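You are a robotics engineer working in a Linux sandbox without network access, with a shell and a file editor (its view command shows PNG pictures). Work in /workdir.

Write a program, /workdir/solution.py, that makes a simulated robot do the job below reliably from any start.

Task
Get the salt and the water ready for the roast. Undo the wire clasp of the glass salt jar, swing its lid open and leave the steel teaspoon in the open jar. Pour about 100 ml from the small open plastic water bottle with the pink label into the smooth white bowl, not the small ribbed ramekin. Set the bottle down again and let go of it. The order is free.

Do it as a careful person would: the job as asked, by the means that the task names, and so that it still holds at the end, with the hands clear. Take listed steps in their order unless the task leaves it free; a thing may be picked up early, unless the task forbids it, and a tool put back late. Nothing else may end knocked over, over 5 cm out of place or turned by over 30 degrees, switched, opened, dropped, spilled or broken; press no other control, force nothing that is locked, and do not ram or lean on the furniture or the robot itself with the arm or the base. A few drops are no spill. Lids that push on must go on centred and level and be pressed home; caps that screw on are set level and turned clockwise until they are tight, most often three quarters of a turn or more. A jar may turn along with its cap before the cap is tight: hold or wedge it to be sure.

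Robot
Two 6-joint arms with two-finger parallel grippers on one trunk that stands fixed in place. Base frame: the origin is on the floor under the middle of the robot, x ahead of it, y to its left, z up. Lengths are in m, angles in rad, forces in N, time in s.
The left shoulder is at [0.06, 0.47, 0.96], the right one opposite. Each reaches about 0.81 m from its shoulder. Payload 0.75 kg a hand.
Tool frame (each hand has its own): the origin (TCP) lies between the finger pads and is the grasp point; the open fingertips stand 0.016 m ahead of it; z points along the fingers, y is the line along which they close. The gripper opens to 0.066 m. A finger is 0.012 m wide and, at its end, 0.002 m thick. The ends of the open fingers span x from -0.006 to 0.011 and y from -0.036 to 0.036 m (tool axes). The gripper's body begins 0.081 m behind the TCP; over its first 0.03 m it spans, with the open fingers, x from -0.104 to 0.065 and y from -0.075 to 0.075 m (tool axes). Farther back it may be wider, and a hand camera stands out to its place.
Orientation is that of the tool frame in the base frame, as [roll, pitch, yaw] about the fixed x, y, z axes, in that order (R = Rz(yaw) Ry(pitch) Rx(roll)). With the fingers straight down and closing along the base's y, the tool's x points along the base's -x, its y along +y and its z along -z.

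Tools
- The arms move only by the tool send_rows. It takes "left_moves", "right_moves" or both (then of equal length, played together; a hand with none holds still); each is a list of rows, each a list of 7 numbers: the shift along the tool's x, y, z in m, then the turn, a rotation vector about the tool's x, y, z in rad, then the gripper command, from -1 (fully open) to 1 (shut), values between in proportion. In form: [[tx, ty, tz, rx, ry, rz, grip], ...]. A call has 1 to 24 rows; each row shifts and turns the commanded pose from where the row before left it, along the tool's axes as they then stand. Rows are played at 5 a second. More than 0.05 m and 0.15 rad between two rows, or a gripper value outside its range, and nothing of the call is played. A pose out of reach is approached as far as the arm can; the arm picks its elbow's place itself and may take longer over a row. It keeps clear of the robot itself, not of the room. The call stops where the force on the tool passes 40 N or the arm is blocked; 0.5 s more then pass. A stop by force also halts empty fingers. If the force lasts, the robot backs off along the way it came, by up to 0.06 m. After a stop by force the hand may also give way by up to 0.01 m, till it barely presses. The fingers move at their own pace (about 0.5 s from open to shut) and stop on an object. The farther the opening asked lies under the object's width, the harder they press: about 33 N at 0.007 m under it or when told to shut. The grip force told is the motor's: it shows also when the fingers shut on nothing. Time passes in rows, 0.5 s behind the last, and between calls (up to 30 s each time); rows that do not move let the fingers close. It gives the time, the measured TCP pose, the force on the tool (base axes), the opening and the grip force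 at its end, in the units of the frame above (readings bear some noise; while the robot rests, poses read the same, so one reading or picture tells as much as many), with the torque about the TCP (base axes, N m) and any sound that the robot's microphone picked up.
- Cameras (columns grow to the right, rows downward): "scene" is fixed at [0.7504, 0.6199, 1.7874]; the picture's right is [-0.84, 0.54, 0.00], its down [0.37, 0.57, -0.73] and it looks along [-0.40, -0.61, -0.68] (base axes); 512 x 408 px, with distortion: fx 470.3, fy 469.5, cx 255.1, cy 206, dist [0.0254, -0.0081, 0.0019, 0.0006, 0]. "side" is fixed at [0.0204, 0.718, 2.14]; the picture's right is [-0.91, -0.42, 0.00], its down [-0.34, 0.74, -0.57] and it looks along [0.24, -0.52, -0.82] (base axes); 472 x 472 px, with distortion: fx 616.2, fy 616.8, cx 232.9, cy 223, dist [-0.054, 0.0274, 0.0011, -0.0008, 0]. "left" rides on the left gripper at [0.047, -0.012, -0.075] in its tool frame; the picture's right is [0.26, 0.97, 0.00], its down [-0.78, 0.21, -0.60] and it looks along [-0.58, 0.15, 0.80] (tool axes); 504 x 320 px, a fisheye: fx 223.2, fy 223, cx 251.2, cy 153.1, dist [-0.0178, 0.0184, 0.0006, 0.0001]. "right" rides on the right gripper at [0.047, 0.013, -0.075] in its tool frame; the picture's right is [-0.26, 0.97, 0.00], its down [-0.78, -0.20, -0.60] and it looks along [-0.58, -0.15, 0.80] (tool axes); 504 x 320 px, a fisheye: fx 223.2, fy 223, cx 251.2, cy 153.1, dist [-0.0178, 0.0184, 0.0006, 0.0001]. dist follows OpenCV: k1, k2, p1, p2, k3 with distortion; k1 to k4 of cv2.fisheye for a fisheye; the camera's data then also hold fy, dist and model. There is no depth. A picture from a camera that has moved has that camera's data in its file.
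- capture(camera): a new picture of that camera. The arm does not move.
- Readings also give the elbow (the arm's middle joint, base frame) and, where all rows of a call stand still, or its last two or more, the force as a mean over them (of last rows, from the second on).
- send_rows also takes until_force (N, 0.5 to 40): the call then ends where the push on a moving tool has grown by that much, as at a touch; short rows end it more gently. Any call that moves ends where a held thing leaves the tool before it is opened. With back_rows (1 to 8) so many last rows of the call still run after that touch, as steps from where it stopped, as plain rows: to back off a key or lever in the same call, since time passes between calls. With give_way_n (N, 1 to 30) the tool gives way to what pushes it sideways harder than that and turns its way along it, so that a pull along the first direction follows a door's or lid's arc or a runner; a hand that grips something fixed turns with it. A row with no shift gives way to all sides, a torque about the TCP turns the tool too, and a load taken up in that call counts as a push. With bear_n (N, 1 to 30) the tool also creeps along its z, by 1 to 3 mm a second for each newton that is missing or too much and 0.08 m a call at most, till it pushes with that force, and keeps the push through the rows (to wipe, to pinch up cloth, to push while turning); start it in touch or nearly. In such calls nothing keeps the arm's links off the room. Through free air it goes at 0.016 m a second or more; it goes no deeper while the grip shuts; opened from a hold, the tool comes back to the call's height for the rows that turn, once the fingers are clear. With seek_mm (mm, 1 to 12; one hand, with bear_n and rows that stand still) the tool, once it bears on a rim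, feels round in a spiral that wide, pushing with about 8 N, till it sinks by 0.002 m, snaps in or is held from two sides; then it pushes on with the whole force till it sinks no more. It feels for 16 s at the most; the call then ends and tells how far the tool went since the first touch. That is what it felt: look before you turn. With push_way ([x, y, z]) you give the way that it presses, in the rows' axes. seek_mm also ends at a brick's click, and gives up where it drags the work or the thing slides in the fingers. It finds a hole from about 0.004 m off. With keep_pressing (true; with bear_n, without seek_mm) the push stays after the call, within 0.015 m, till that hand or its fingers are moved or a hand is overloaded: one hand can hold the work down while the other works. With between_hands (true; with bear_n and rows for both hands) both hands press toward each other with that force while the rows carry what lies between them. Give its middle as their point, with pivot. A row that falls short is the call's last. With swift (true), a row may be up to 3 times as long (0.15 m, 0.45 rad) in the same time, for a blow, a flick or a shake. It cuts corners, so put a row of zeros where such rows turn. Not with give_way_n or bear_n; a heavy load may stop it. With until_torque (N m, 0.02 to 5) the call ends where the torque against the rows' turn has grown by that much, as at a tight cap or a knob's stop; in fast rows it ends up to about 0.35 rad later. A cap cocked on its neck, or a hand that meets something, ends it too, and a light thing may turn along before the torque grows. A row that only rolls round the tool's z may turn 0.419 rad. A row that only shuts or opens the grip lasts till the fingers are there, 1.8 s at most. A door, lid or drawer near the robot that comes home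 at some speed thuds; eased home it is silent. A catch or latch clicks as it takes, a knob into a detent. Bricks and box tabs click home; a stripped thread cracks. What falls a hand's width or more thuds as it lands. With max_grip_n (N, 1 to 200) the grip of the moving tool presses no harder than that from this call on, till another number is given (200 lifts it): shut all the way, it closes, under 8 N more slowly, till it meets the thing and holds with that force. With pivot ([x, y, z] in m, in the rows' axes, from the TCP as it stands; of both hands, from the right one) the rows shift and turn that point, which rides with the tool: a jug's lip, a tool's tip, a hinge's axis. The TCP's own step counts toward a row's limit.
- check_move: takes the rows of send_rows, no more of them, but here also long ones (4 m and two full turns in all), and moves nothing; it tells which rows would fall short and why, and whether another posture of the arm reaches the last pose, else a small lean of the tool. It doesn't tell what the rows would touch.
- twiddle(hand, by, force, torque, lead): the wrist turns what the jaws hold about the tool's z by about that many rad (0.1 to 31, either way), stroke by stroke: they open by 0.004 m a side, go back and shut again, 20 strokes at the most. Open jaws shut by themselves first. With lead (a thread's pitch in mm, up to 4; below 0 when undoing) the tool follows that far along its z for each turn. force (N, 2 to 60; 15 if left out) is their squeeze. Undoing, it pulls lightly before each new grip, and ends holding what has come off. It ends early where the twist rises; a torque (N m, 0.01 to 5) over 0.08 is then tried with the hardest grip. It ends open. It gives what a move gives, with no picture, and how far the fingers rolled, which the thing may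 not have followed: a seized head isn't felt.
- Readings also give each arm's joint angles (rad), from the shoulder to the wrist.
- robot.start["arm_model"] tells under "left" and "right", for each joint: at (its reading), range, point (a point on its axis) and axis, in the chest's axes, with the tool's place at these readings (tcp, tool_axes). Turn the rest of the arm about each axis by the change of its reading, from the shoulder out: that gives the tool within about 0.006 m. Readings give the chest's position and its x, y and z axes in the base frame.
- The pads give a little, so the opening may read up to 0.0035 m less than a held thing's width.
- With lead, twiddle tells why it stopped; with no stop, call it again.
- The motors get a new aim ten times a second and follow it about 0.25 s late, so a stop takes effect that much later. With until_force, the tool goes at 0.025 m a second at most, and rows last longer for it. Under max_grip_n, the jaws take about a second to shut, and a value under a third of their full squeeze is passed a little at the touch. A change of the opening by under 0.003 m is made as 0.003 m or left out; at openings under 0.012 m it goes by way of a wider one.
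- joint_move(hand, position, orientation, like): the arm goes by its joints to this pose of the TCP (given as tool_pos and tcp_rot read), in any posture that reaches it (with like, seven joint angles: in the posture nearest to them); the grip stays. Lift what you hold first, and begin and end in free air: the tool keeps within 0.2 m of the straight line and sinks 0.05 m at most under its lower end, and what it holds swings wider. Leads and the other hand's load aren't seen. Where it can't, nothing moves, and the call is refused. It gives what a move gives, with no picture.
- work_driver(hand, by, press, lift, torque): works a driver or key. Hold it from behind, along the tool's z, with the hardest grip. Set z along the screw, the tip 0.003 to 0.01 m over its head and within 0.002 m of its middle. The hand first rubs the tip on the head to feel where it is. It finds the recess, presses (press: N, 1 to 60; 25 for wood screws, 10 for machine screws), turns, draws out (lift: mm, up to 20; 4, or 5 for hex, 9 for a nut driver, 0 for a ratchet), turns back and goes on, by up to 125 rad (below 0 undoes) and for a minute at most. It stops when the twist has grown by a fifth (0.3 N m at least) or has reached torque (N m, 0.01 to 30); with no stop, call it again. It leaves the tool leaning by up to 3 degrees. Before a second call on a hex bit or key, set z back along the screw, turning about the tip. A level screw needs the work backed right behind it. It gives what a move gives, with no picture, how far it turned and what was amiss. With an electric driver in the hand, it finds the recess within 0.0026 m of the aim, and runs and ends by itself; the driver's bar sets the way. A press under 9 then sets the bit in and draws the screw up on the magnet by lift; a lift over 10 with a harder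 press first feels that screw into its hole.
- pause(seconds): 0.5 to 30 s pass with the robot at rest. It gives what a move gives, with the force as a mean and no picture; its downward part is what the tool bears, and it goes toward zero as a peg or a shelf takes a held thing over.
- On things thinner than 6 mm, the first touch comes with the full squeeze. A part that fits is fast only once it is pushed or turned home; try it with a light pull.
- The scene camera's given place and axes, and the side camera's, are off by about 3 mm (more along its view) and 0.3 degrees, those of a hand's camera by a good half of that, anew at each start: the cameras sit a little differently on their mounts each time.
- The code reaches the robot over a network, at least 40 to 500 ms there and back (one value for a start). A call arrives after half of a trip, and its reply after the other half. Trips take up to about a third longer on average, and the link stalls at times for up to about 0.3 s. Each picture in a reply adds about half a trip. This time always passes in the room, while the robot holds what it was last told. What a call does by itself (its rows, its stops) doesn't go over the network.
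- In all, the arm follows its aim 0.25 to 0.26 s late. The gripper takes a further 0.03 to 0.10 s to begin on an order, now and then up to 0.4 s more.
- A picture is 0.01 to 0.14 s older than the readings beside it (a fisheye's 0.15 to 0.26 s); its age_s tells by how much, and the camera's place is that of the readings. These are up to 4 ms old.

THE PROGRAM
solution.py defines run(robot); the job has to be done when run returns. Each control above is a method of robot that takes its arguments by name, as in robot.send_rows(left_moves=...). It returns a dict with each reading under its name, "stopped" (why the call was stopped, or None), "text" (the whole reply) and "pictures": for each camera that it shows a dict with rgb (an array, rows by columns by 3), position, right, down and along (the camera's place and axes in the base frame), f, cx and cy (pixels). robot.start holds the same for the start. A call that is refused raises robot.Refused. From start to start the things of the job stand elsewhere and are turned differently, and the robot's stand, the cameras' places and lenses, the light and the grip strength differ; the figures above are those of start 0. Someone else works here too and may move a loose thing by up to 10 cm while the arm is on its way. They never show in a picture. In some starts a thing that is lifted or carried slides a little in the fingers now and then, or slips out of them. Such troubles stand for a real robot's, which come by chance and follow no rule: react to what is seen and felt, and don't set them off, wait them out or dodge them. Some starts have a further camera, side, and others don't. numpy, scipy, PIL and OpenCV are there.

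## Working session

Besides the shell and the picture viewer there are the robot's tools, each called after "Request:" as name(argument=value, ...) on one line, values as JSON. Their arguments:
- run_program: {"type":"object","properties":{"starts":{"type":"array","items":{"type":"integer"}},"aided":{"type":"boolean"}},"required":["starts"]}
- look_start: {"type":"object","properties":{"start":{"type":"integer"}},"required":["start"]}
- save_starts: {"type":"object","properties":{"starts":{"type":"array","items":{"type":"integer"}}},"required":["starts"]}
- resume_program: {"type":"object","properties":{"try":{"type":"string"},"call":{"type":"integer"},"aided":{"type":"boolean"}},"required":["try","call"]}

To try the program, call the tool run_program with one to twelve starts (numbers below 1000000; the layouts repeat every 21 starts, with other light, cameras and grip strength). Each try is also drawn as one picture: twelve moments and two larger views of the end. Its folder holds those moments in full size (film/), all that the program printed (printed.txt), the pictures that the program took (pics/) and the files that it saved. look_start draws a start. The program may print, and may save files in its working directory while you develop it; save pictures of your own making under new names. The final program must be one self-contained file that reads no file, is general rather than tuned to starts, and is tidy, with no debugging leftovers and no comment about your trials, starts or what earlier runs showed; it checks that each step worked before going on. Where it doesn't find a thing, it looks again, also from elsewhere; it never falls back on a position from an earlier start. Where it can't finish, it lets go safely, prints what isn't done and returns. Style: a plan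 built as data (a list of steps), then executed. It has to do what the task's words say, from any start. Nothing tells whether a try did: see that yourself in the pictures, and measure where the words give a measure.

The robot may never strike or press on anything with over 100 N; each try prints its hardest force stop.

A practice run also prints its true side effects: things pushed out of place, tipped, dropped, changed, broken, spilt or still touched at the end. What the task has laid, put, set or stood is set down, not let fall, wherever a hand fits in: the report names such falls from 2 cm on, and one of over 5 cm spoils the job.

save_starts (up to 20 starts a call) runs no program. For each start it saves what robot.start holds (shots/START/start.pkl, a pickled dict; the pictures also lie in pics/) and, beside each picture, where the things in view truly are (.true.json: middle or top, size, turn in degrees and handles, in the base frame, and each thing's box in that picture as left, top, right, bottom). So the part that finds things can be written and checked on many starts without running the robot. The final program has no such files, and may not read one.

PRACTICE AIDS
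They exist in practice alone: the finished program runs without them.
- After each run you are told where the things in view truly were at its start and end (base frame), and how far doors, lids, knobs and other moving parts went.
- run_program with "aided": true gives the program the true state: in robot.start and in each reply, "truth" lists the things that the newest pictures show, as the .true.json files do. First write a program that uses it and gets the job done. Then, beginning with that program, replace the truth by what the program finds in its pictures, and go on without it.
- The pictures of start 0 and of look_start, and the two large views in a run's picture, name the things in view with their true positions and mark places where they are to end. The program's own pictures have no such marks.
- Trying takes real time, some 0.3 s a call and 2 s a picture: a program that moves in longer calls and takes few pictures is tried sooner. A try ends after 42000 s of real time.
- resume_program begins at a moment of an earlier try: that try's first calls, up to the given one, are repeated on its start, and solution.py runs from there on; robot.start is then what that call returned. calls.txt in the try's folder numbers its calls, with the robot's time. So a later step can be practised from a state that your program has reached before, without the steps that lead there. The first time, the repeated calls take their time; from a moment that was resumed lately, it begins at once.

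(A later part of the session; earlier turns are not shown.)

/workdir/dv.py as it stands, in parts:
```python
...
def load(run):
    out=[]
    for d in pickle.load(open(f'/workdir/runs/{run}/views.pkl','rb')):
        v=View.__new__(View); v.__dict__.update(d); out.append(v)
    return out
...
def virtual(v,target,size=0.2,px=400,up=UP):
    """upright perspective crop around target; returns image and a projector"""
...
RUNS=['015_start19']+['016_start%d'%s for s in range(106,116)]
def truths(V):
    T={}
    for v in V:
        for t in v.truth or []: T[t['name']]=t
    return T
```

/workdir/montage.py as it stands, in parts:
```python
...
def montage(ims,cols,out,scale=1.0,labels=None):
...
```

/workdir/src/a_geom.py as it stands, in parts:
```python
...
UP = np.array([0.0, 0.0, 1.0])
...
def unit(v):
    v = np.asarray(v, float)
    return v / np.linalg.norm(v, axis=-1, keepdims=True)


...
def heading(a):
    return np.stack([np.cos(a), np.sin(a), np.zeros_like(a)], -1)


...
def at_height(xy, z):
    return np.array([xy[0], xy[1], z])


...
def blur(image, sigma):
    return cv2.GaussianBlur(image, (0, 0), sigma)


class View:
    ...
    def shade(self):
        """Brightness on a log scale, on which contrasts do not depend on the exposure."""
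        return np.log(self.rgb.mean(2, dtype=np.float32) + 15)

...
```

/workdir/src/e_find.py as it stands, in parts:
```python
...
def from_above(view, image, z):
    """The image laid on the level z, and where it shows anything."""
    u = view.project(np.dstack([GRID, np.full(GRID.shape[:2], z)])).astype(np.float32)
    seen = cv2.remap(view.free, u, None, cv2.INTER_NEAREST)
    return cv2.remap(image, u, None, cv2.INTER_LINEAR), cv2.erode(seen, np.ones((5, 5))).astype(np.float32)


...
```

```bash
cd /workdir; cat e12.py; echo ------; cat e9.py; echo ------; cat e10.py; echo -----; cat e11.py; echo ----; cat t11.py; echo ---; cat lay.py; cat montage.py
```

```text
def run(robot):
    T=truth_all(robot); room=truth_room(T); arms={s:Arm(robot,s) for s in('left','right')}
    for n in ('scene','side'):
        if n in robot.start['pictures']:
            v=View(robot.start['pictures'][n],n); v.tag='start'; v.truth=robot.start['truth']; LOG.append(v)
    for a in arms.values(): go(room,a,PARK)
    for n in ('scene','side'):
        if n in robot.start['pictures']: snap(robot,n,'parked')
    for a in arms.values():
        survey(a); go(room,a,PARK)
    for v in LOG:
        for t in v.truth or []: T[t['name']]=t
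    room=truth_room(T)
    W={'salt jar':(1.03,.17,((88,0),(65,-100),(65,100),(65,0),(40,-50),(40,50))),'teaspoon':(.895,.2,((80,0),(55,-60),(55,60))),'water bottle':(.99,.2,((40,-45),(40,45))),'white bowl':(.95,.27,((55,-30),(55,30)))}
    near=lambda n:min(arms,key=lambda s:np.linalg.norm((T[n]['centre']-SHOULDER[s])[:2]))
    for s,a in arms.items():
        for n,(z,d,dirs) in W.items():
            if n not in T or near(n)!=s: continue
            c=at_height(T[n]['centre'],z)
            for el,az in dirs:
                q=room.viewpoint(s,a.joints(),c,d,np.radians(el),bearing(SHOULDER[s]-c)+np.radians(az))
                if q is None: print('no view',n,el,az); continue
                t=a.reply['time']; go(room,a,q); v=snap(a,s,n); e=np.abs(a.joints()-q).max()
                if e>.04 or VERB: print(n,el,az,'miss',(a.joints()-q).round(3),q.round(2),'t',round(a.reply['time']-t,1))
        go(room,a,PARK)
    pickle.dump({s:(a.offset,a.mount) for s,a in arms.items()},open('cal.pkl','wb'))
    dump()
------
def run(robot):
    R=Arm(robot,'right'); R.offset=np.radians([0,0.14,0.05,2.5,-2.55,-0.19]); R.grip=SHUT
    jar=np.array([0.382, -0.152, 0.954])+[.005,.005,0]; ca=np.radians(-89-90)
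    o=heading(ca); t=np.cross(UP,o)
    Q=R.pose()[1]
    def tip(r,z,tt=0): return (at_height(jar+o*r+t*tt,z)-Q[:,2]*.016,Q)
    R.move(*tip(.09,1.05)); 
    R.follow([tip(.095,1.02),tip(.095,1.0),tip(.093,.985),tip(.1,1.0),tip(.1,1.08)])
    G=.035; R.set_grip(opening(G))
    H=at_height(jar-o*.054,1.023); ax=np.cross(o,UP)
    for az,r,tt,frac,end in ((0,.052,0,.5,70),(80,.057,-.009,1.0,125)):
        Q=tilted(np.radians(az),np.radians(75),np.pi/2)
        s=-np.sign(Q[2,1]); F=np.array([.004,s*G/2,.016])
        def arc(a,z=1.0245,back=0):
            A=rot(ax*np.radians(a*frac))@Q
            return H+rot(ax*np.radians(a))@(at_height(jar+o*r+t*tt,z)-H)-A@F-A[:,2]*back,A
        def st(tag): print(tag,R.joints().round(2),jarstate(R.reply),R.reply['stopped'] or '',snd(R.reply) or '')
        p,A=arc(0,1.016,.03)
        R.swing(posture_near('right',p+UP*.05,A,R.joints()))
        R.move(p,A); R.move(*arc(0,1.016)); st('under')
        try:
          for a in range(5,end+1,10):
            R.follow([arc(a)]); st('a %d'%a)
            if a in (45,85): snap(R,'scene'); snap(R,'right')
        except Trouble as e: print(e)
        if end<80:
            R.follow([arc(b) for b in range(a-10,-1,-10)]+[arc(0,1.016),arc(0,1.016,.03),(p+UP*.05,A)]); st('back')
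    snap(R,'scene');snap(R,'right');dump()
------
def run(robot):
    L=Arm(robot,'left'); survey(L)
    b=np.array(thing(robot.start,'water bottle')['centre']); print(thing(robot.start,'water bottle'),thing(robot.start,'white bowl'))
    for az,back,z,tl in ((-20,.10,1.02,55),(-20,.06,.965,65)):
        A=tilted(np.radians(az),np.radians(tl)); p=at_height(b,z)-A[:,2]*back
        L.swing(posture_near('left',p+UP*.03,A,L.joints(),.03)); L.move(p,A); snap(L,'left'); print(L.joints())
    print(repr(L.offset),repr(L.mount),repr(L.trim))
    dump()
-----
def run(robot):
    L=Arm(robot,'left'); L.offset=np.array([ 0.,0.0009,0.0007,-0.0004,0.0283,0.0654]); L.trim=np.array([-0.0031, -0.007 , -0.0033, -0.0136, -0.0036,  0.0088])
    L.aim=forward('left',L.goal+L.trim)
    b=np.array([.475,.311,.89]); w=np.array([.587,.062,0])
    az=np.radians(-20); A=tilted(az,np.radians(72)); g=at_height(b,.96)-A[:,0]*.004
    L.move(g-A[:,2]*.055,A); snap(L,'left','pre')
    L.move(g+A[:,2]*.002,A); snap(L,'left','at'); show(L,'at')
    L.set_grip(SHUT,8,max_grip_n=12); show(L,'shut'); snap(L,'left','held')
    p,A=L.pose(); print(thing(L.reply,'water bottle'))
    d=heading(az-np.pi/2); ax=np.cross(UP,d)
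    lip0=at_height(b+d*.013,1.053)
    def pose(th,lip):
        Q=rot(ax*np.radians(th)); return lip+Q@(p-lip0),Q@A
    L.move(p+UP*.08,A); show(L,'up'); snap(L,'left','up'); print(thing(L.reply,'water bottle'))
    L.move(*pose(30,at_height(w-d*.02,1.12)));snap(L,'left','30')
    L.move(*pose(55,at_height(w-d*.02,1.04)));snap(L,'left','55');snap(L,'scene','55')
    print(L.reply['text'])
    for th in range(62,89,2):
        L.follow([pose(th,at_height(w-d*.02,1.025-(th-60)*.0009))],rest=2); s1=snd(L.reply)
        v=snap(L,'left',str(th)); snap(L,'scene',str(th))
        L.play([],rest=8); q,B=L.pose(); up=B@A.T@UP
        t=thing(dict(truth=v.truth),'water bottle')
        print(th,'%.1f'%np.degrees(np.arccos(up[2])),t and (t['centre'],t['tilt']),s1,snd(L.reply),L.read('mean force'),L.read('finger_gap'),L.reply['stopped'])
        snap(L,'left',str(th)+'b')
    L.move(*pose(55,at_height(w-d*.02,1.04)));snap(L,'left','55');snap(L,'scene','55')
    L.move(*pose(0,at_height(w-d*.12,1.14)));snap(L,'left','0')
    L.move(p+UP*.05,A);L.move(p+UP*.002,A);snap(L,'left','down');L.set_grip(OPEN,5);L.move(g-A[:,2]*.06,A);snap(L,'left','end');snap(L,'scene','end');snap(L,'side','end')
    L.move(g-A[:,2]*.06+UP*.15,A)
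    for az,eye in((-40,(.50,.14,1.15)),(-40,(.52,.12,1.08))):
        L.swing(posture_near('left',*look_pose('left',np.array(eye),at_height(w,.92),np.radians(az)),L.joints())); snap(L,'left','bowl')
    dump()
----
from dv import *
import time
from lay import things
def rep(V,T):
    out=''
    for n,f in(('salt jar',jar_votes),('white bowl',bowl_votes),('water bottle',bottle_votes)):
        m=pooled(V,f); c=np.array(T[n]['centre'][:2]); p,s=best_cell(m); d=np.linalg.norm(GRID-c,axis=-1)
        out+=' | %s err %3d  %.2f/%.2f'%(n[-4:],np.linalg.norm(p-c)*1e3,m[d<.03].max(),m[d>.05].max())
    return out
ims=[]
for run in RUNS:
    V=load(run); T=truths(V); t=time.time()
    W=[v for v in V if v.tag in('survey','parked')]
    print(run[-3:],rep(W,T),'%.1fs'%(time.time()-t),'||',rep([v for v in V if v.tag=='parked' and v.name=='scene'],T))
    v=[v for v in V if v.tag=='parked'][-1]; im=np.dstack([from_above(v,np.ascontiguousarray(v.rgb[...,i]),.96)[0] for i in(2,1,0)])
    for x,y,r,_ in tray_posts(W): cv2.circle(im,(int((y+.5)/CELL),int((x-.2)/CELL)),int(r/CELL),(255,255,0))
    ims.append(cv2.resize(im[::-1,::-1],None,fx=.7,fy=.7))
montage(ims,4,'v/a.png',1,[r[-3:] for r in RUNS])
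---
import json,glob,pickle,numpy as np
def things(s):
    T={}
    for f in sorted(glob.glob(f'/workdir/shots/{s}/pics/*.true.json')):
        for t in json.load(open(f))['things']:
            T.setdefault(t['name'],t)
    return T
if __name__=='__main__':
    import cv2
    ims=[]
    for s in range(21):
        T=things(s); j=T['salt jar']; sp=T.get('teaspoon'); b=T['water bottle']; w=T['white bowl']
        f=lambda t:'(%.2f,%5.2f)'%tuple(t['centre'][:2])
        d=lambda t:'R%.2f L%.2f'%tuple(np.hypot(t['centre'][0]-.06,t['centre'][1]+k*.47) for k in(1,-1))
        print('%2d'%s,'jar',f(j),d(j),'clasp %4d'%((j['yaw']-90+180)%360-180),'| sp',sp and f(sp),sp and d(sp),sp and '%4d'%sp['yaw'],'| bot',f(b),d(b),'| bowl',f(w),d(w))
        im=np.full((280,360,3),255,np.uint8); P=lambda p:(int(180-p[1]*300),int(285-p[0]*300))
        for k in(1,-1): cv2.circle(im,P((.06,k*.47)),4,(0,0,0),-1); cv2.circle(im,P((.06,k*.47)),int(.535*300),(210,210,210),1)
        for n,t in T.items():
            if 'size' not in t or 'chunk' in n or 'sprig' in n or 'strip' in n or n in('salt jar lid','wire clasp'): continue
            col={'salt jar':(0,150,0),'water bottle':(255,0,255),'white bowl':(255,0,0),'teaspoon':(0,0,255)}.get(n,(120,120,120))
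            c=np.array(t['centre']); sz=t['size']; y=np.radians(t.get('yaw') or 0); u=np.array([np.cos(y),np.sin(y)]); v=np.array([-u[1],u[0]])
            if abs(sz[0]-sz[1])<.01 or n=='salt jar': cv2.circle(im,P(c),int(min(sz[:2])*150),col,1)
            else: cv2.polylines(im,[np.int32([P(c[:2]+a*u*sz[0]/2+b*v*sz[1]/2) for a,b in((1,1),(1,-1),(-1,-1),(-1,1))])],True,col,1)
            if n=='salt jar': cv2.line(im,P(c),P(c[:2]-v*.08),col,2)
            if n=='teaspoon': cv2.circle(im,P(c[:2]+u*.05),4,col,-1)
            if col==(120,120,120): cv2.putText(im,n[:6]+' %d'%(sz[2]*100),P(c),0,.3,(0,0,0))
        cv2.putText(im,str(s),(5,20),0,.7,(0,0,0),2); cv2.rectangle(im,(0,0),(359,279),(0,0,0)); ims.append(im)
    ims+= [ims[0]*0]*3
    cv2.imwrite('v/a.png',np.vstack([np.hstack(ims[i:i+4]) for i in range(0,24,4)]))
    print({n:t.get('size') for n,t in things(3).items() if 'chunk' not in n})
import sys,cv2,numpy as np
def montage(ims,cols,out,scale=1.0,labels=None):
    h=max(i.shape[0] for i in ims); w=max(i.shape[1] for i in ims)
    rows=(len(ims)+cols-1)//cols
    M=np.zeros((rows*h,cols*w,3),np.uint8)
    for k,i in enumerate(ims):
        i=i.copy()
        if labels: cv2.putText(i,str(labels[k]),(4,16),cv2.FONT_HERSHEY_SIMPLEX,0.55,(0,255,255),2)
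        M[k//cols*h:k//cols*h+i.shape[0],k%cols*w:k%cols*w+i.shape[1]]=i
    if scale!=1: M=cv2.resize(M,None,fx=scale,fy=scale,interpolation=cv2.INTER_CUBIC if scale>1 else cv2.INTER_AREA)
    cv2.imwrite(out,M)
if __name__=='__main__':
    out=sys.argv[1]; cols=int(sys.argv[2]); sc=float(sys.argv[3]); fs=sys.argv[4:]
    montage([cv2.imread(f) for f in fs],cols,out,sc,[f.split('/')[-1][:-4] if len(set(x.split('/')[-1] for x in fs))>1 else f.split('/')[-3] for f in fs])
```

```bash
cd /workdir; python3 - <<'E'
from dv import *
V=load(RUNS[1])
for v in V: print(v.name,v.tag,v.rgb.shape,np.round(v.p,3))
for t in truths(V).values(): print(t)
E
ls runs/016_start106 | head -30
```

```text
scene start (408, 512, 3) [-0.031 -0.536  1.731]
side start (472, 472, 3) [ 0.503 -1.343  2.198]
scene parked (408, 512, 3) [-0.031 -0.536  1.731]
side parked (472, 472, 3) [ 0.503 -1.343  2.198]
left survey (320, 504, 3) [0.261 0.405 1.246]
left survey (320, 504, 3) [0.394 0.374 1.228]
left survey (320, 504, 3) [0.367 0.23  1.229]
left survey (320, 504, 3) [0.273 0.244 1.283]
left survey (320, 504, 3) [0.258 0.106 1.244]
left survey (320, 504, 3) [0.121 0.081 1.238]
left survey (320, 504, 3) [0.139 0.253 1.234]
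left survey (320, 504, 3) [0.14  0.371 1.257]
right survey (320, 504, 3) [ 0.26  -0.408  1.248]
right survey (320, 504, 3) [ 0.393 -0.377  1.229]
right survey (320, 504, 3) [ 0.37  -0.234  1.229]
right survey (320, 504, 3) [ 0.279 -0.247  1.283]
right survey (320, 504, 3) [ 0.264 -0.11   1.247]
right survey (320, 504, 3) [ 0.131 -0.081  1.239]
right survey (320, 504, 3) [ 0.148 -0.256  1.235]
right survey (320, 504, 3) [ 0.147 -0.375  1.26 ]
left teaspoon (320, 504, 3) [0.449 0.057 1.085]
left teaspoon (320, 504, 3) [0.506 0.151 1.049]
left teaspoon (320, 504, 3) [0.355 0.006 1.073]
left water bottle (320, 504, 3) [0.623 0.172 1.122]
left water bottle (320, 504, 3) [ 0.481 -0.003  1.131]
right salt jar (320, 504, 3) [ 0.488 -0.148  1.192]
right salt jar (320, 504, 3) [ 0.443 -0.098  1.184]
right salt jar (320, 504, 3) [ 0.539 -0.202  1.188]
right salt jar (320, 504, 3) [ 0.436 -0.193  1.18 ]
right salt jar (320, 504, 3) [ 0.349 -0.134  1.138]
right salt jar (320, 504, 3) [ 0.485 -0.281  1.143]
right white bowl (320, 504, 3) [ 0.571 -0.164  1.178]
right white bowl (320, 504, 3) [ 0.636 -0.31   1.161]
{'name': 'wire clasp', 'centre': [0.454, -0.201, 1.029], 'handles': [[0.453, -0.204, 1.045]], 'moves': 'turns', 'axis': [0.91, -0.42, 0.0], 'pivot': [0.455, -0.2, 1.003], 'now': 0.0, 'shut_open': [0.0, 150.0]}
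{'name': 'salt jar lid', 'centre': [0.478, -0.149, 1.03], 'handles': [[0.459, -0.191, 1.033]], 'moves': 'turns', 'axis': [-0.91, 0.42, 0.0], 'pivot': [0.5, -0.1, 1.023], 'now': -0.0, 'shut_open': [0.0, 125.0]}
{'name': 'teaspoon', 'centre': [0.461, 0.04, 0.897], 'size': [0.14, 0.029, 0.014], 'yaw': 120.0, 'tilt': 0, 'foot_top_z': [0.89, 0.904], 'handles': [[0.471, 0.023, 0.897]]}
{'name': 'salt jar', 'centre': [0.478, -0.149, 0.954], 'size': [0.098, 0.098, 0.128], 'yaw': -25.0, 'tilt': 0, 'foot_top_z': [0.89, 1.018]}
{'name': 'water bottle', 'centre': [0.63, 0.018, 0.971], 'size': [0.058, 0.058, 0.163], 'yaw': 37.0, 'tilt': 0, 'foot_top_z': [0.89, 1.053]}
{'name': 'white bowl', 'centre': [0.714, -0.177, 0.925], 'size': [0.156, 0.152, 0.069], 'yaw': 101.0, 'tilt': 0, 'foot_top_z': [0.89, 0.959]}
{'name': 'potato chunk', 'centre': [0.6, -0.425, 0.944], 'size': [0.043, 0.044, 0.034], 'yaw': -33.0, 'tilt': 78, 'foot_top_z': [0.914, 0.974]}
{'name': 'green pepper strip', 'centre': [0.465, -0.418, 0.939], 'size': [0.055, 0.033, 0.02], 'yaw': 179.0, 'tilt': 85, 'foot_top_z': [0.92, 0.957]}
{'name': 'red onion slice', 'centre': [0.595, -0.377, 0.936], 'size': [0.06, 0.023, 0.018], 'yaw': 134.0, 'tilt': 81, 'foot_top_z': [0.907, 0.965]}
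{'name': 'rosemary sprig', 'centre': [0.547, -0.403, 0.966], 'size': [0.109, 0.027, 0.021], 'yaw': 134.0, 'tilt': 136, 'foot_top_z': [0.933, 0.999]}
{'name': 'tomato wedge', 'centre': [0.617, -0.407, 0.928], 'size': [0.055, 0.035, 0.031], 'yaw': -26.0, 'tilt': 125, 'foot_top_z': [0.902, 0.953]}
{'name': 'water bottle cap', 'centre': [0.5, 0.22, 0.898], 'size': [0.031, 0.031, 0.016], 'yaw': -180.0, 'tilt': 0, 'foot_top_z': [0.89, 0.906]}
{'name': 'orange pepper strip', 'centre': [0.511, -0.428, 0.948], 'size': [0.052, 0.03, 0.015], 'yaw': 161.0, 'tilt': 142, 'foot_top_z': [0.926, 0.97]}
{'name': 'red pepper strip', 'centre': [0.482, -0.445, 0.945], 'size': [0.053, 0.025, 0.017], 'yaw': -143.0, 'tilt': 88, 'foot_top_z': [0.92, 0.97]}
{'name': 'cutlery drawer', 'centre': [0.577, 0.123, 0.721], 'handles': [[0.351, 0.123, 0.733]], 'moves': 'slides', 'axis': [-1.0, 0.0, 0.0], 'now': 0.0, 'shut_open': [0.0, 0.4]}
{'name': 'square plate', 'centre': [0.85, 0.135, 0.903], 'size': [0.214, 0.214, 0.025], 'yaw': -168.0, 'tilt': 0, 'foot_top_z': [0.89, 0.915]}
{'name': 'shaker cap', 'centre': [0.815, -0.325, 0.979], 'size': [0.036, 0.035, 0.018], 'yaw': 180.0, 'tilt': 0, 'foot_top_z': [0.97, 0.988]}
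{'name': 'pepper shaker', 'centre': [0.815, -0.325, 0.938], 'size': [0.041, 0.041, 0.096], 'yaw': 180.0, 'tilt': 0, 'foot_top_z': [0.89, 0.986]}
{'name': 'lemon half', 'centre': [0.769, -0.351, 0.904], 'corners': [[0.791, -0.377, 0.904], [0.794, -0.358, 0.903], [0.757, -0.331, 0.903], [0.736, -0.349, 0.906]], 'top_z': 0.922}
cal.pkl
calls.txt
film
film.png
pics
printed.txt
solution.py
views.pkl
```

```bash
cd /workdir; python3 lay.py; python3 - <<'E'
from dv import *
ims=[];lab=[]
for run in RUNS[:8]:
    V=load(run); T=truths(V)
    c=np.array(T['teaspoon']['centre'])
    for v in V:
        if v.tag=='teaspoon':
            im,pr=virtual(v,c,0.2,250,up=heading(np.array(0.0)) if v.axes[2,2]<-2 else UP); ims.append(im); lab.append(run[-3:])
montage(ims,6,'v/b.png',1,lab)
E
```

```text
 0 jar (0.38,-0.15) R0.45 L0.70 clasp -176 | sp (0.37, 0.08) R0.63 L0.50   45 | bot (0.37, 0.18) R0.72 L0.42 | bowl (0.69,-0.09) R0.73 L0.84
 1 jar (0.48,-0.15) R0.53 L0.75 clasp -115 | sp (0.46, 0.04) R0.65 L0.59  120 | bot (0.63, 0.02) R0.75 L0.73 | bowl (0.71,-0.18) R0.72 L0.92
 2 jar (0.46,-0.12) R0.53 L0.71 clasp   88 | sp (0.37,-0.08) R0.50 L0.64   93 | bot (0.46, 0.16) R0.75 L0.51 | bowl (0.68,-0.12) R0.71 L0.86
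 3 jar (0.40,-0.01) R0.57 L0.59 clasp   54 | sp (0.37, 0.22) R0.76 L0.40  106 | bot (0.55, 0.32) R0.92 L0.51 | bowl (0.61, 0.07) R0.78 L0.68
 4 jar (0.46,-0.02) R0.60 L0.63 clasp -180 | sp (0.41, 0.12) R0.68 L0.50  105 | bot (0.46, 0.32) R0.89 L0.43 | bowl (0.63, 0.01) R0.75 L0.73
 5 jar (0.31,-0.02) R0.52 L0.55 clasp   55 | sp (0.46, 0.08) R0.68 L0.56  -47 | bot (0.36, 0.21) R0.74 L0.40 | bowl (0.68, 0.07) R0.82 L0.74
 6 jar (0.40,-0.04) R0.54 L0.61 clasp -176 | sp (0.36, 0.09) R0.64 L0.49   49 | bot (0.56, 0.28) R0.90 L0.54 | bowl (0.64, 0.02) R0.76 L0.73
 7 jar (0.41,-0.06) R0.54 L0.63 clasp  -30 | sp (0.45, 0.12) R0.71 L0.52  -56 | bot (0.56, 0.28) R0.90 L0.53 | bowl (0.59, 0.03) R0.73 L0.69
 8 jar (0.35, 0.01) R0.56 L0.55 clasp -123 | sp (0.34, 0.19) R0.72 L0.39   29 | bot (0.49, 0.26) R0.85 L0.48 | bowl (0.69, 0.09) R0.84 L0.73
 9 jar (0.43, 0.02) R0.61 L0.59 clasp -173 | sp (0.39, 0.23) R0.77 L0.41  -11 | bot (0.48, 0.32) R0.89 L0.45 | bowl (0.61, 0.09) R0.79 L0.67
10 jar (0.47, 0.00) R0.62 L0.62 clasp  105 | sp (0.34, 0.15) R0.69 L0.42   -6 | bot (0.42, 0.24) R0.80 L0.43 | bowl (0.64, 0.07) R0.80 L0.70
11 jar (0.40,-0.13) R0.48 L0.70 clasp -177 | sp (0.36,-0.02) R0.54 L0.58 -160 | bot (0.59, 0.09) R0.77 L0.65 | bowl (0.67,-0.07) R0.72 L0.81
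12 jar (0.46, 0.04) R0.65 L0.58 clasp  108 | sp (0.46, 0.20) R0.78 L0.48  -40 | bot (0.38, 0.33) R0.86 L0.35 | bowl (0.69, 0.09) R0.84 L0.73
13 jar (0.39,-0.16) R0.45 L0.71 clasp  156 | sp (0.49, 0.07) R0.69 L0.59  -46 | bot (0.59, 0.12) R0.79 L0.64 | bowl (0.69,-0.14) R0.71 L0.87
14 jar (0.36,-0.01) R0.55 L0.56 clasp -175 | sp (0.40, 0.18) R0.73 L0.45  -92 | bot (0.48, 0.31) R0.89 L0.45 | bowl (0.59, 0.06) R0.75 L0.67
15 jar (0.35, 0.12) R0.66 L0.46 clasp   -2 | sp (0.49, 0.26) R0.85 L0.48   65 | bot (0.38, 0.27) R0.81 L0.38 | bowl (0.69, 0.17) R0.90 L0.70
16 jar (0.45,-0.22) R0.46 L0.79 clasp  142 | sp (0.44, 0.03) R0.63 L0.58  175 | bot (0.57, 0.06) R0.73 L0.66 | bowl (0.62,-0.18) R0.64 L0.86
17 jar (0.43, 0.07) R0.65 L0.54 clasp    4 | sp (0.34, 0.21) R0.73 L0.39  148 | bot (0.49, 0.32) R0.89 L0.45 | bowl (0.60, 0.15) R0.82 L0.63
18 jar (0.38,-0.12) R0.48 L0.67 clasp    3 | sp (0.41, 0.00) R0.59 L0.58  -31 | bot (0.59, 0.17) R0.83 L0.61 | bowl (0.67,-0.16) R0.69 L0.88
19 jar (0.61,-0.09) R0.66 L0.78 clasp   -4 | sp (0.41,-0.01) R0.58 L0.59   94 | bot (0.51, 0.27) R0.87 L0.49 | bowl (0.63, 0.06) R0.77 L0.70
20 jar (0.33,-0.03) R0.52 L0.57 clasp -112 | sp (0.42, 0.15) R0.72 L0.48  -15 | bot (0.35, 0.30) R0.82 L0.34 | bowl (0.65, 0.04) R0.78 L0.73
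{'wire clasp': None, 'salt jar lid': None, 'teaspoon': [0.14, 0.029, 0.014], 'salt jar': [0.098, 0.098, 0.128], 'water bottle': [0.058, 0.058, 0.163], 'white bowl': [0.156, 0.152, 0.069], 'rosemary sprig': [0.081, 0.031, 0.016], 'tomato wedge': [0.047, 0.035, 0.031], 'white onion slice': [0.051, 0.023, 0.014], 'red pepper strip': [0.048, 0.031, 0.014]}
```

View /workdir/v/a.png

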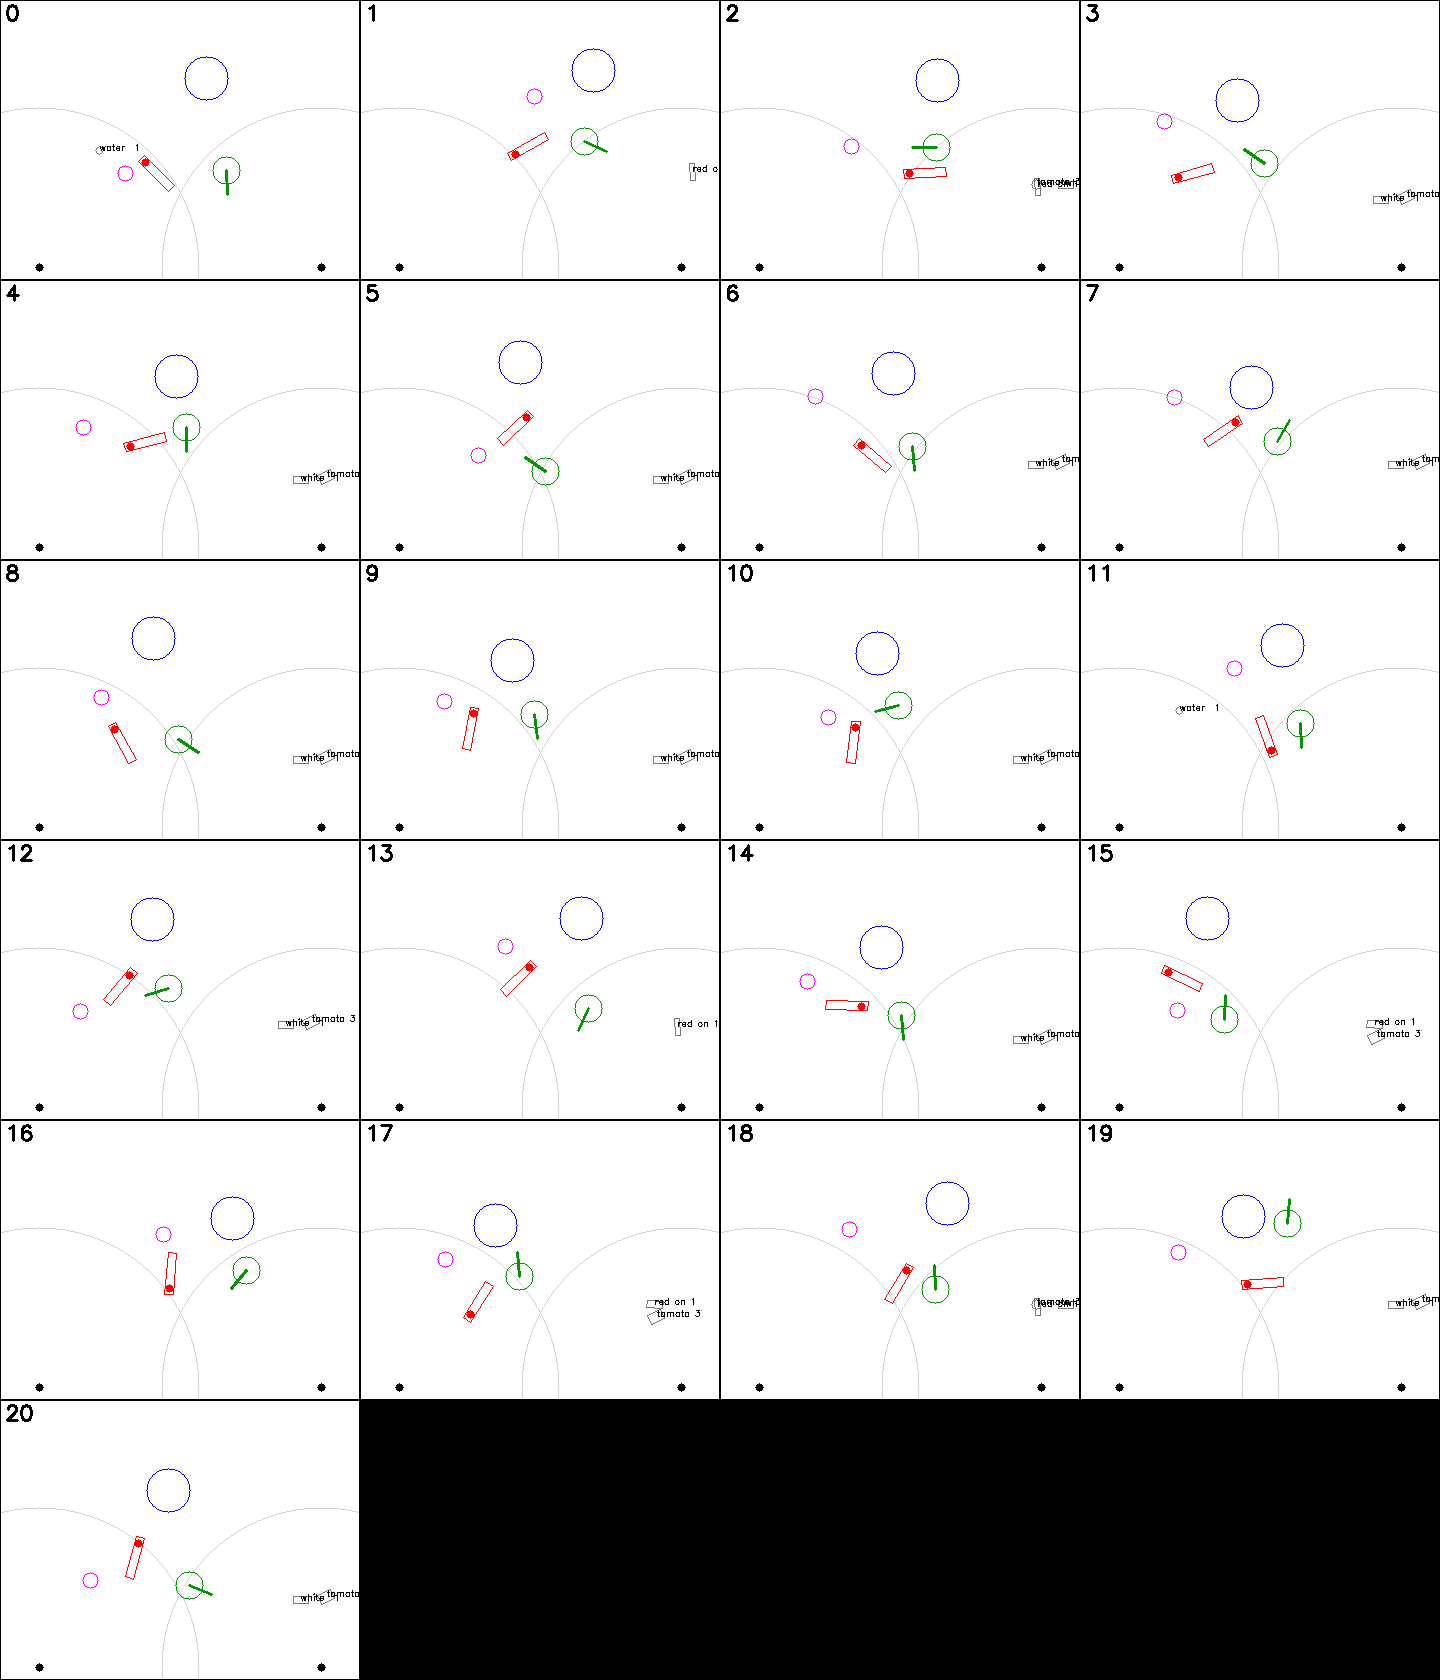

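View /workdir/v/b.png

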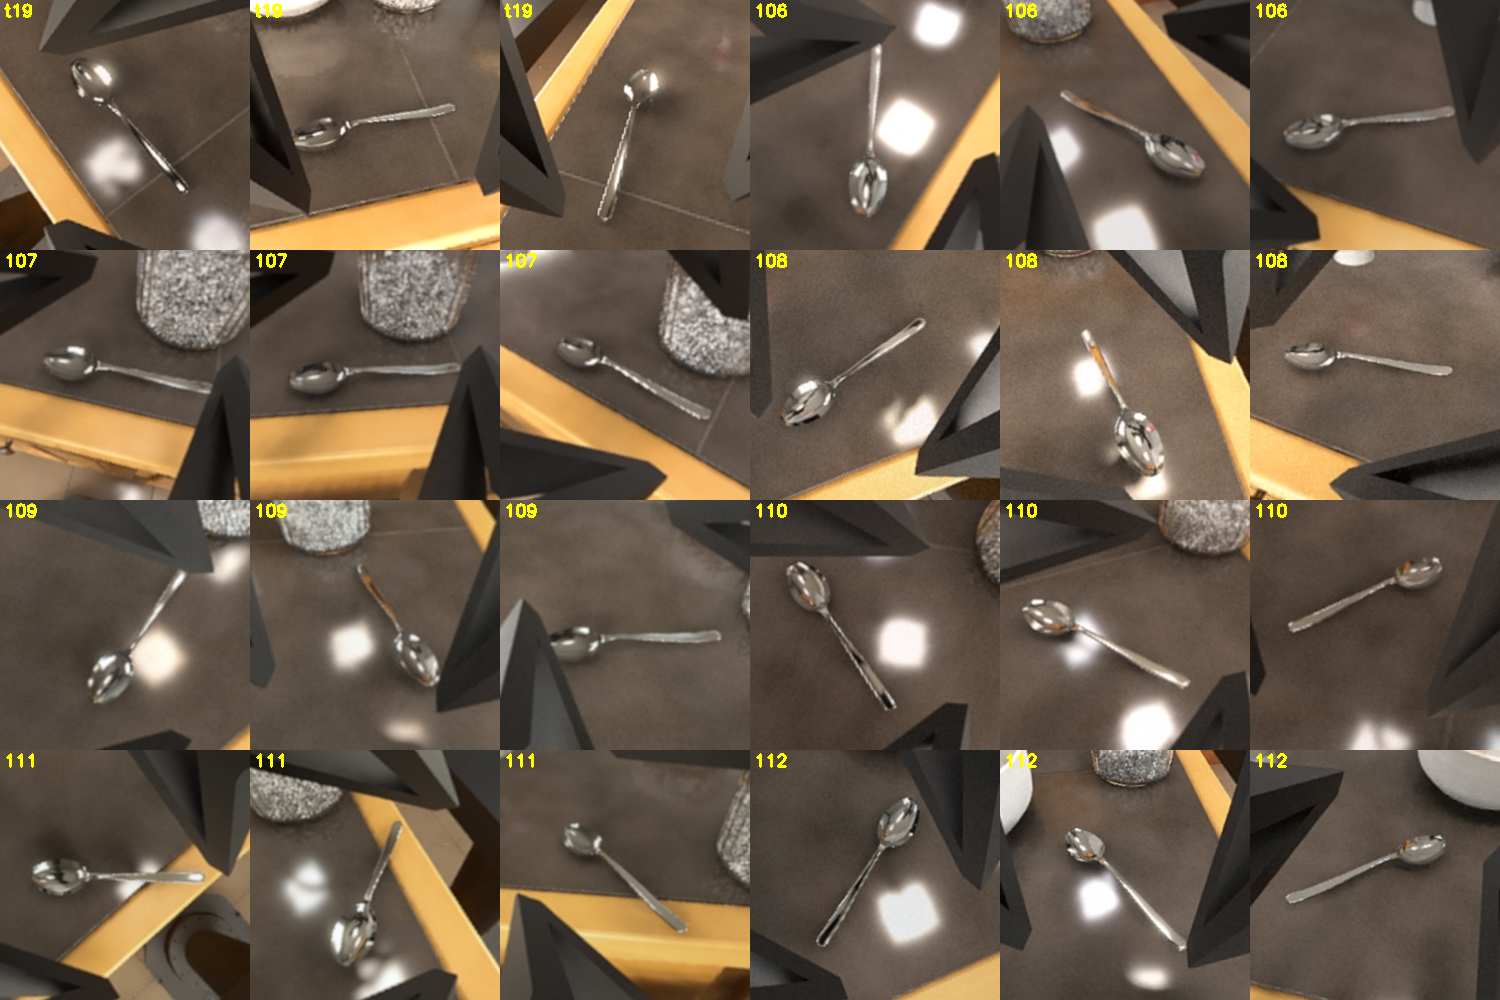

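```bash
cd /workdir; cat > t12.py <<'E'
from dv import *
ims=[];lab=[]
def edgy(v):
    g=np.hypot(*np.gradient(blur(v.shade,0.6))); return (g/(g+.05)).astype(np.float32)
for run in RUNS[:6]:
    V=load(run); T=truths(V)
    for name in('left','right'):
        W=[v for v in V if v.tag=='survey' and v.name==name]
        for f in (lambda v:v.shade-np.median(v.shade[v.free>0])+.5,):
            M=np.array([from_above(v,f(v),.897) for v in W]); A=np.where(M[:,1]>0,M[:,0],np.nan)
            m=np.nan_to_num(np.nanmedian(A,0)); ims.append(cv2.cvtColor(np.uint8(np.clip(m*150,0,255))[30:230,130:450][::-1,::-1],8)); lab.append(run[-3:]+name)
    for name in('scene','side'):
        W=[v for v in V if v.tag=='parked' and v.name==name]
        if W: v=W[0]; m=from_above(v,v.shade-np.median(v.shade)+.5,.897)[0]
        else: m=m*0
        ims.append(cv2.cvtColor(np.uint8(np.clip(m*150,0,255))[30:230,130:450][::-1,::-1],8)); lab.append(run[-3:]+name)
montage(ims,4,'v/a.png',1.15,lab)
E
python3 t12.py 2>/dev/null
```

```text
(no output)
```

View /workdir/v/a.png

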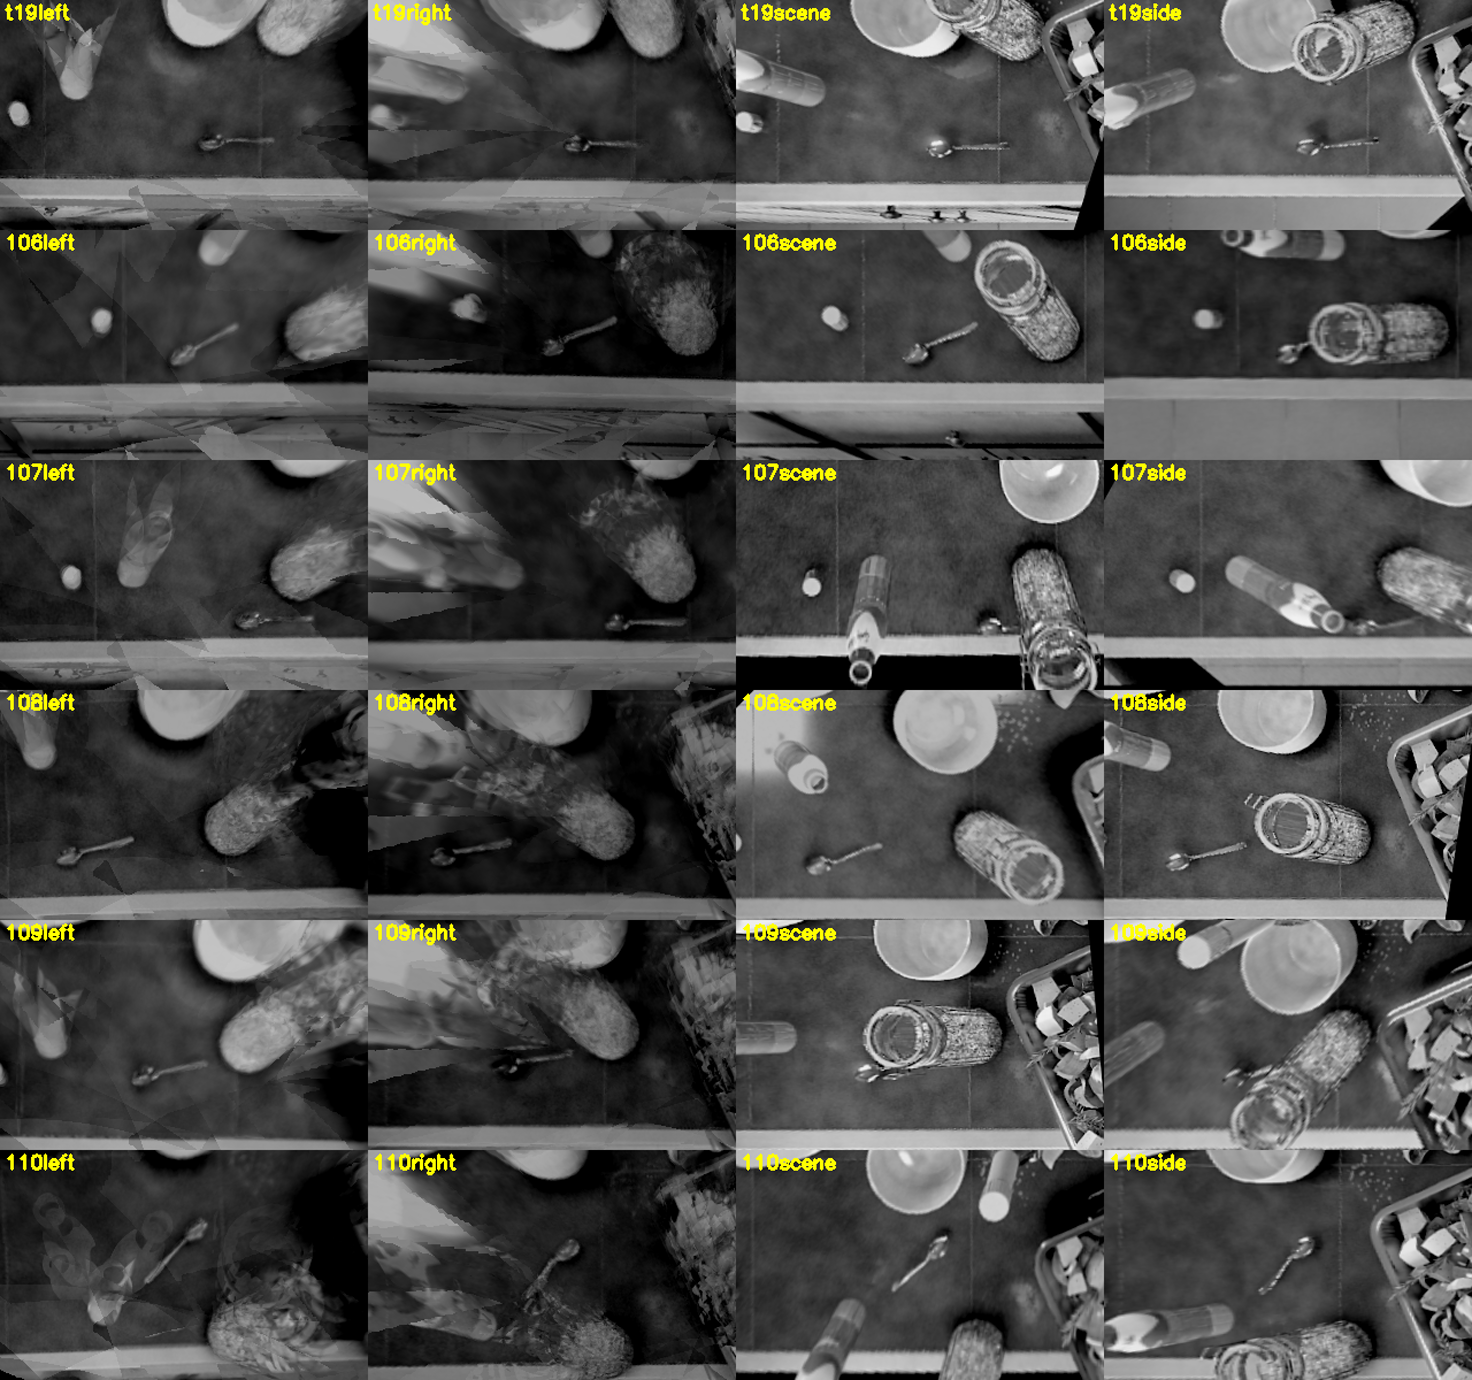

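```bash
cd /workdir; python3 - <<'E'
from dv import *
ims=[];lab=[]
for run in RUNS[:6]:
    V=load(run); T=truths(V)
    c=at_height(T['salt jar']['centre'],1.03)
    for v in V:
        if v.tag=='salt jar':
            im,pr=virtual(v,c,0.17,250); ims.append(im); lab.append(run[-3:]+' %d'%np.degrees(np.arcsin(unit(v.p-c)[2])))
    while len(ims)%6: ims.append(ims[-1]*0); lab.append('')
montage(ims,6,'v/b.png',1,lab)
E
```

```text
(no output)
```

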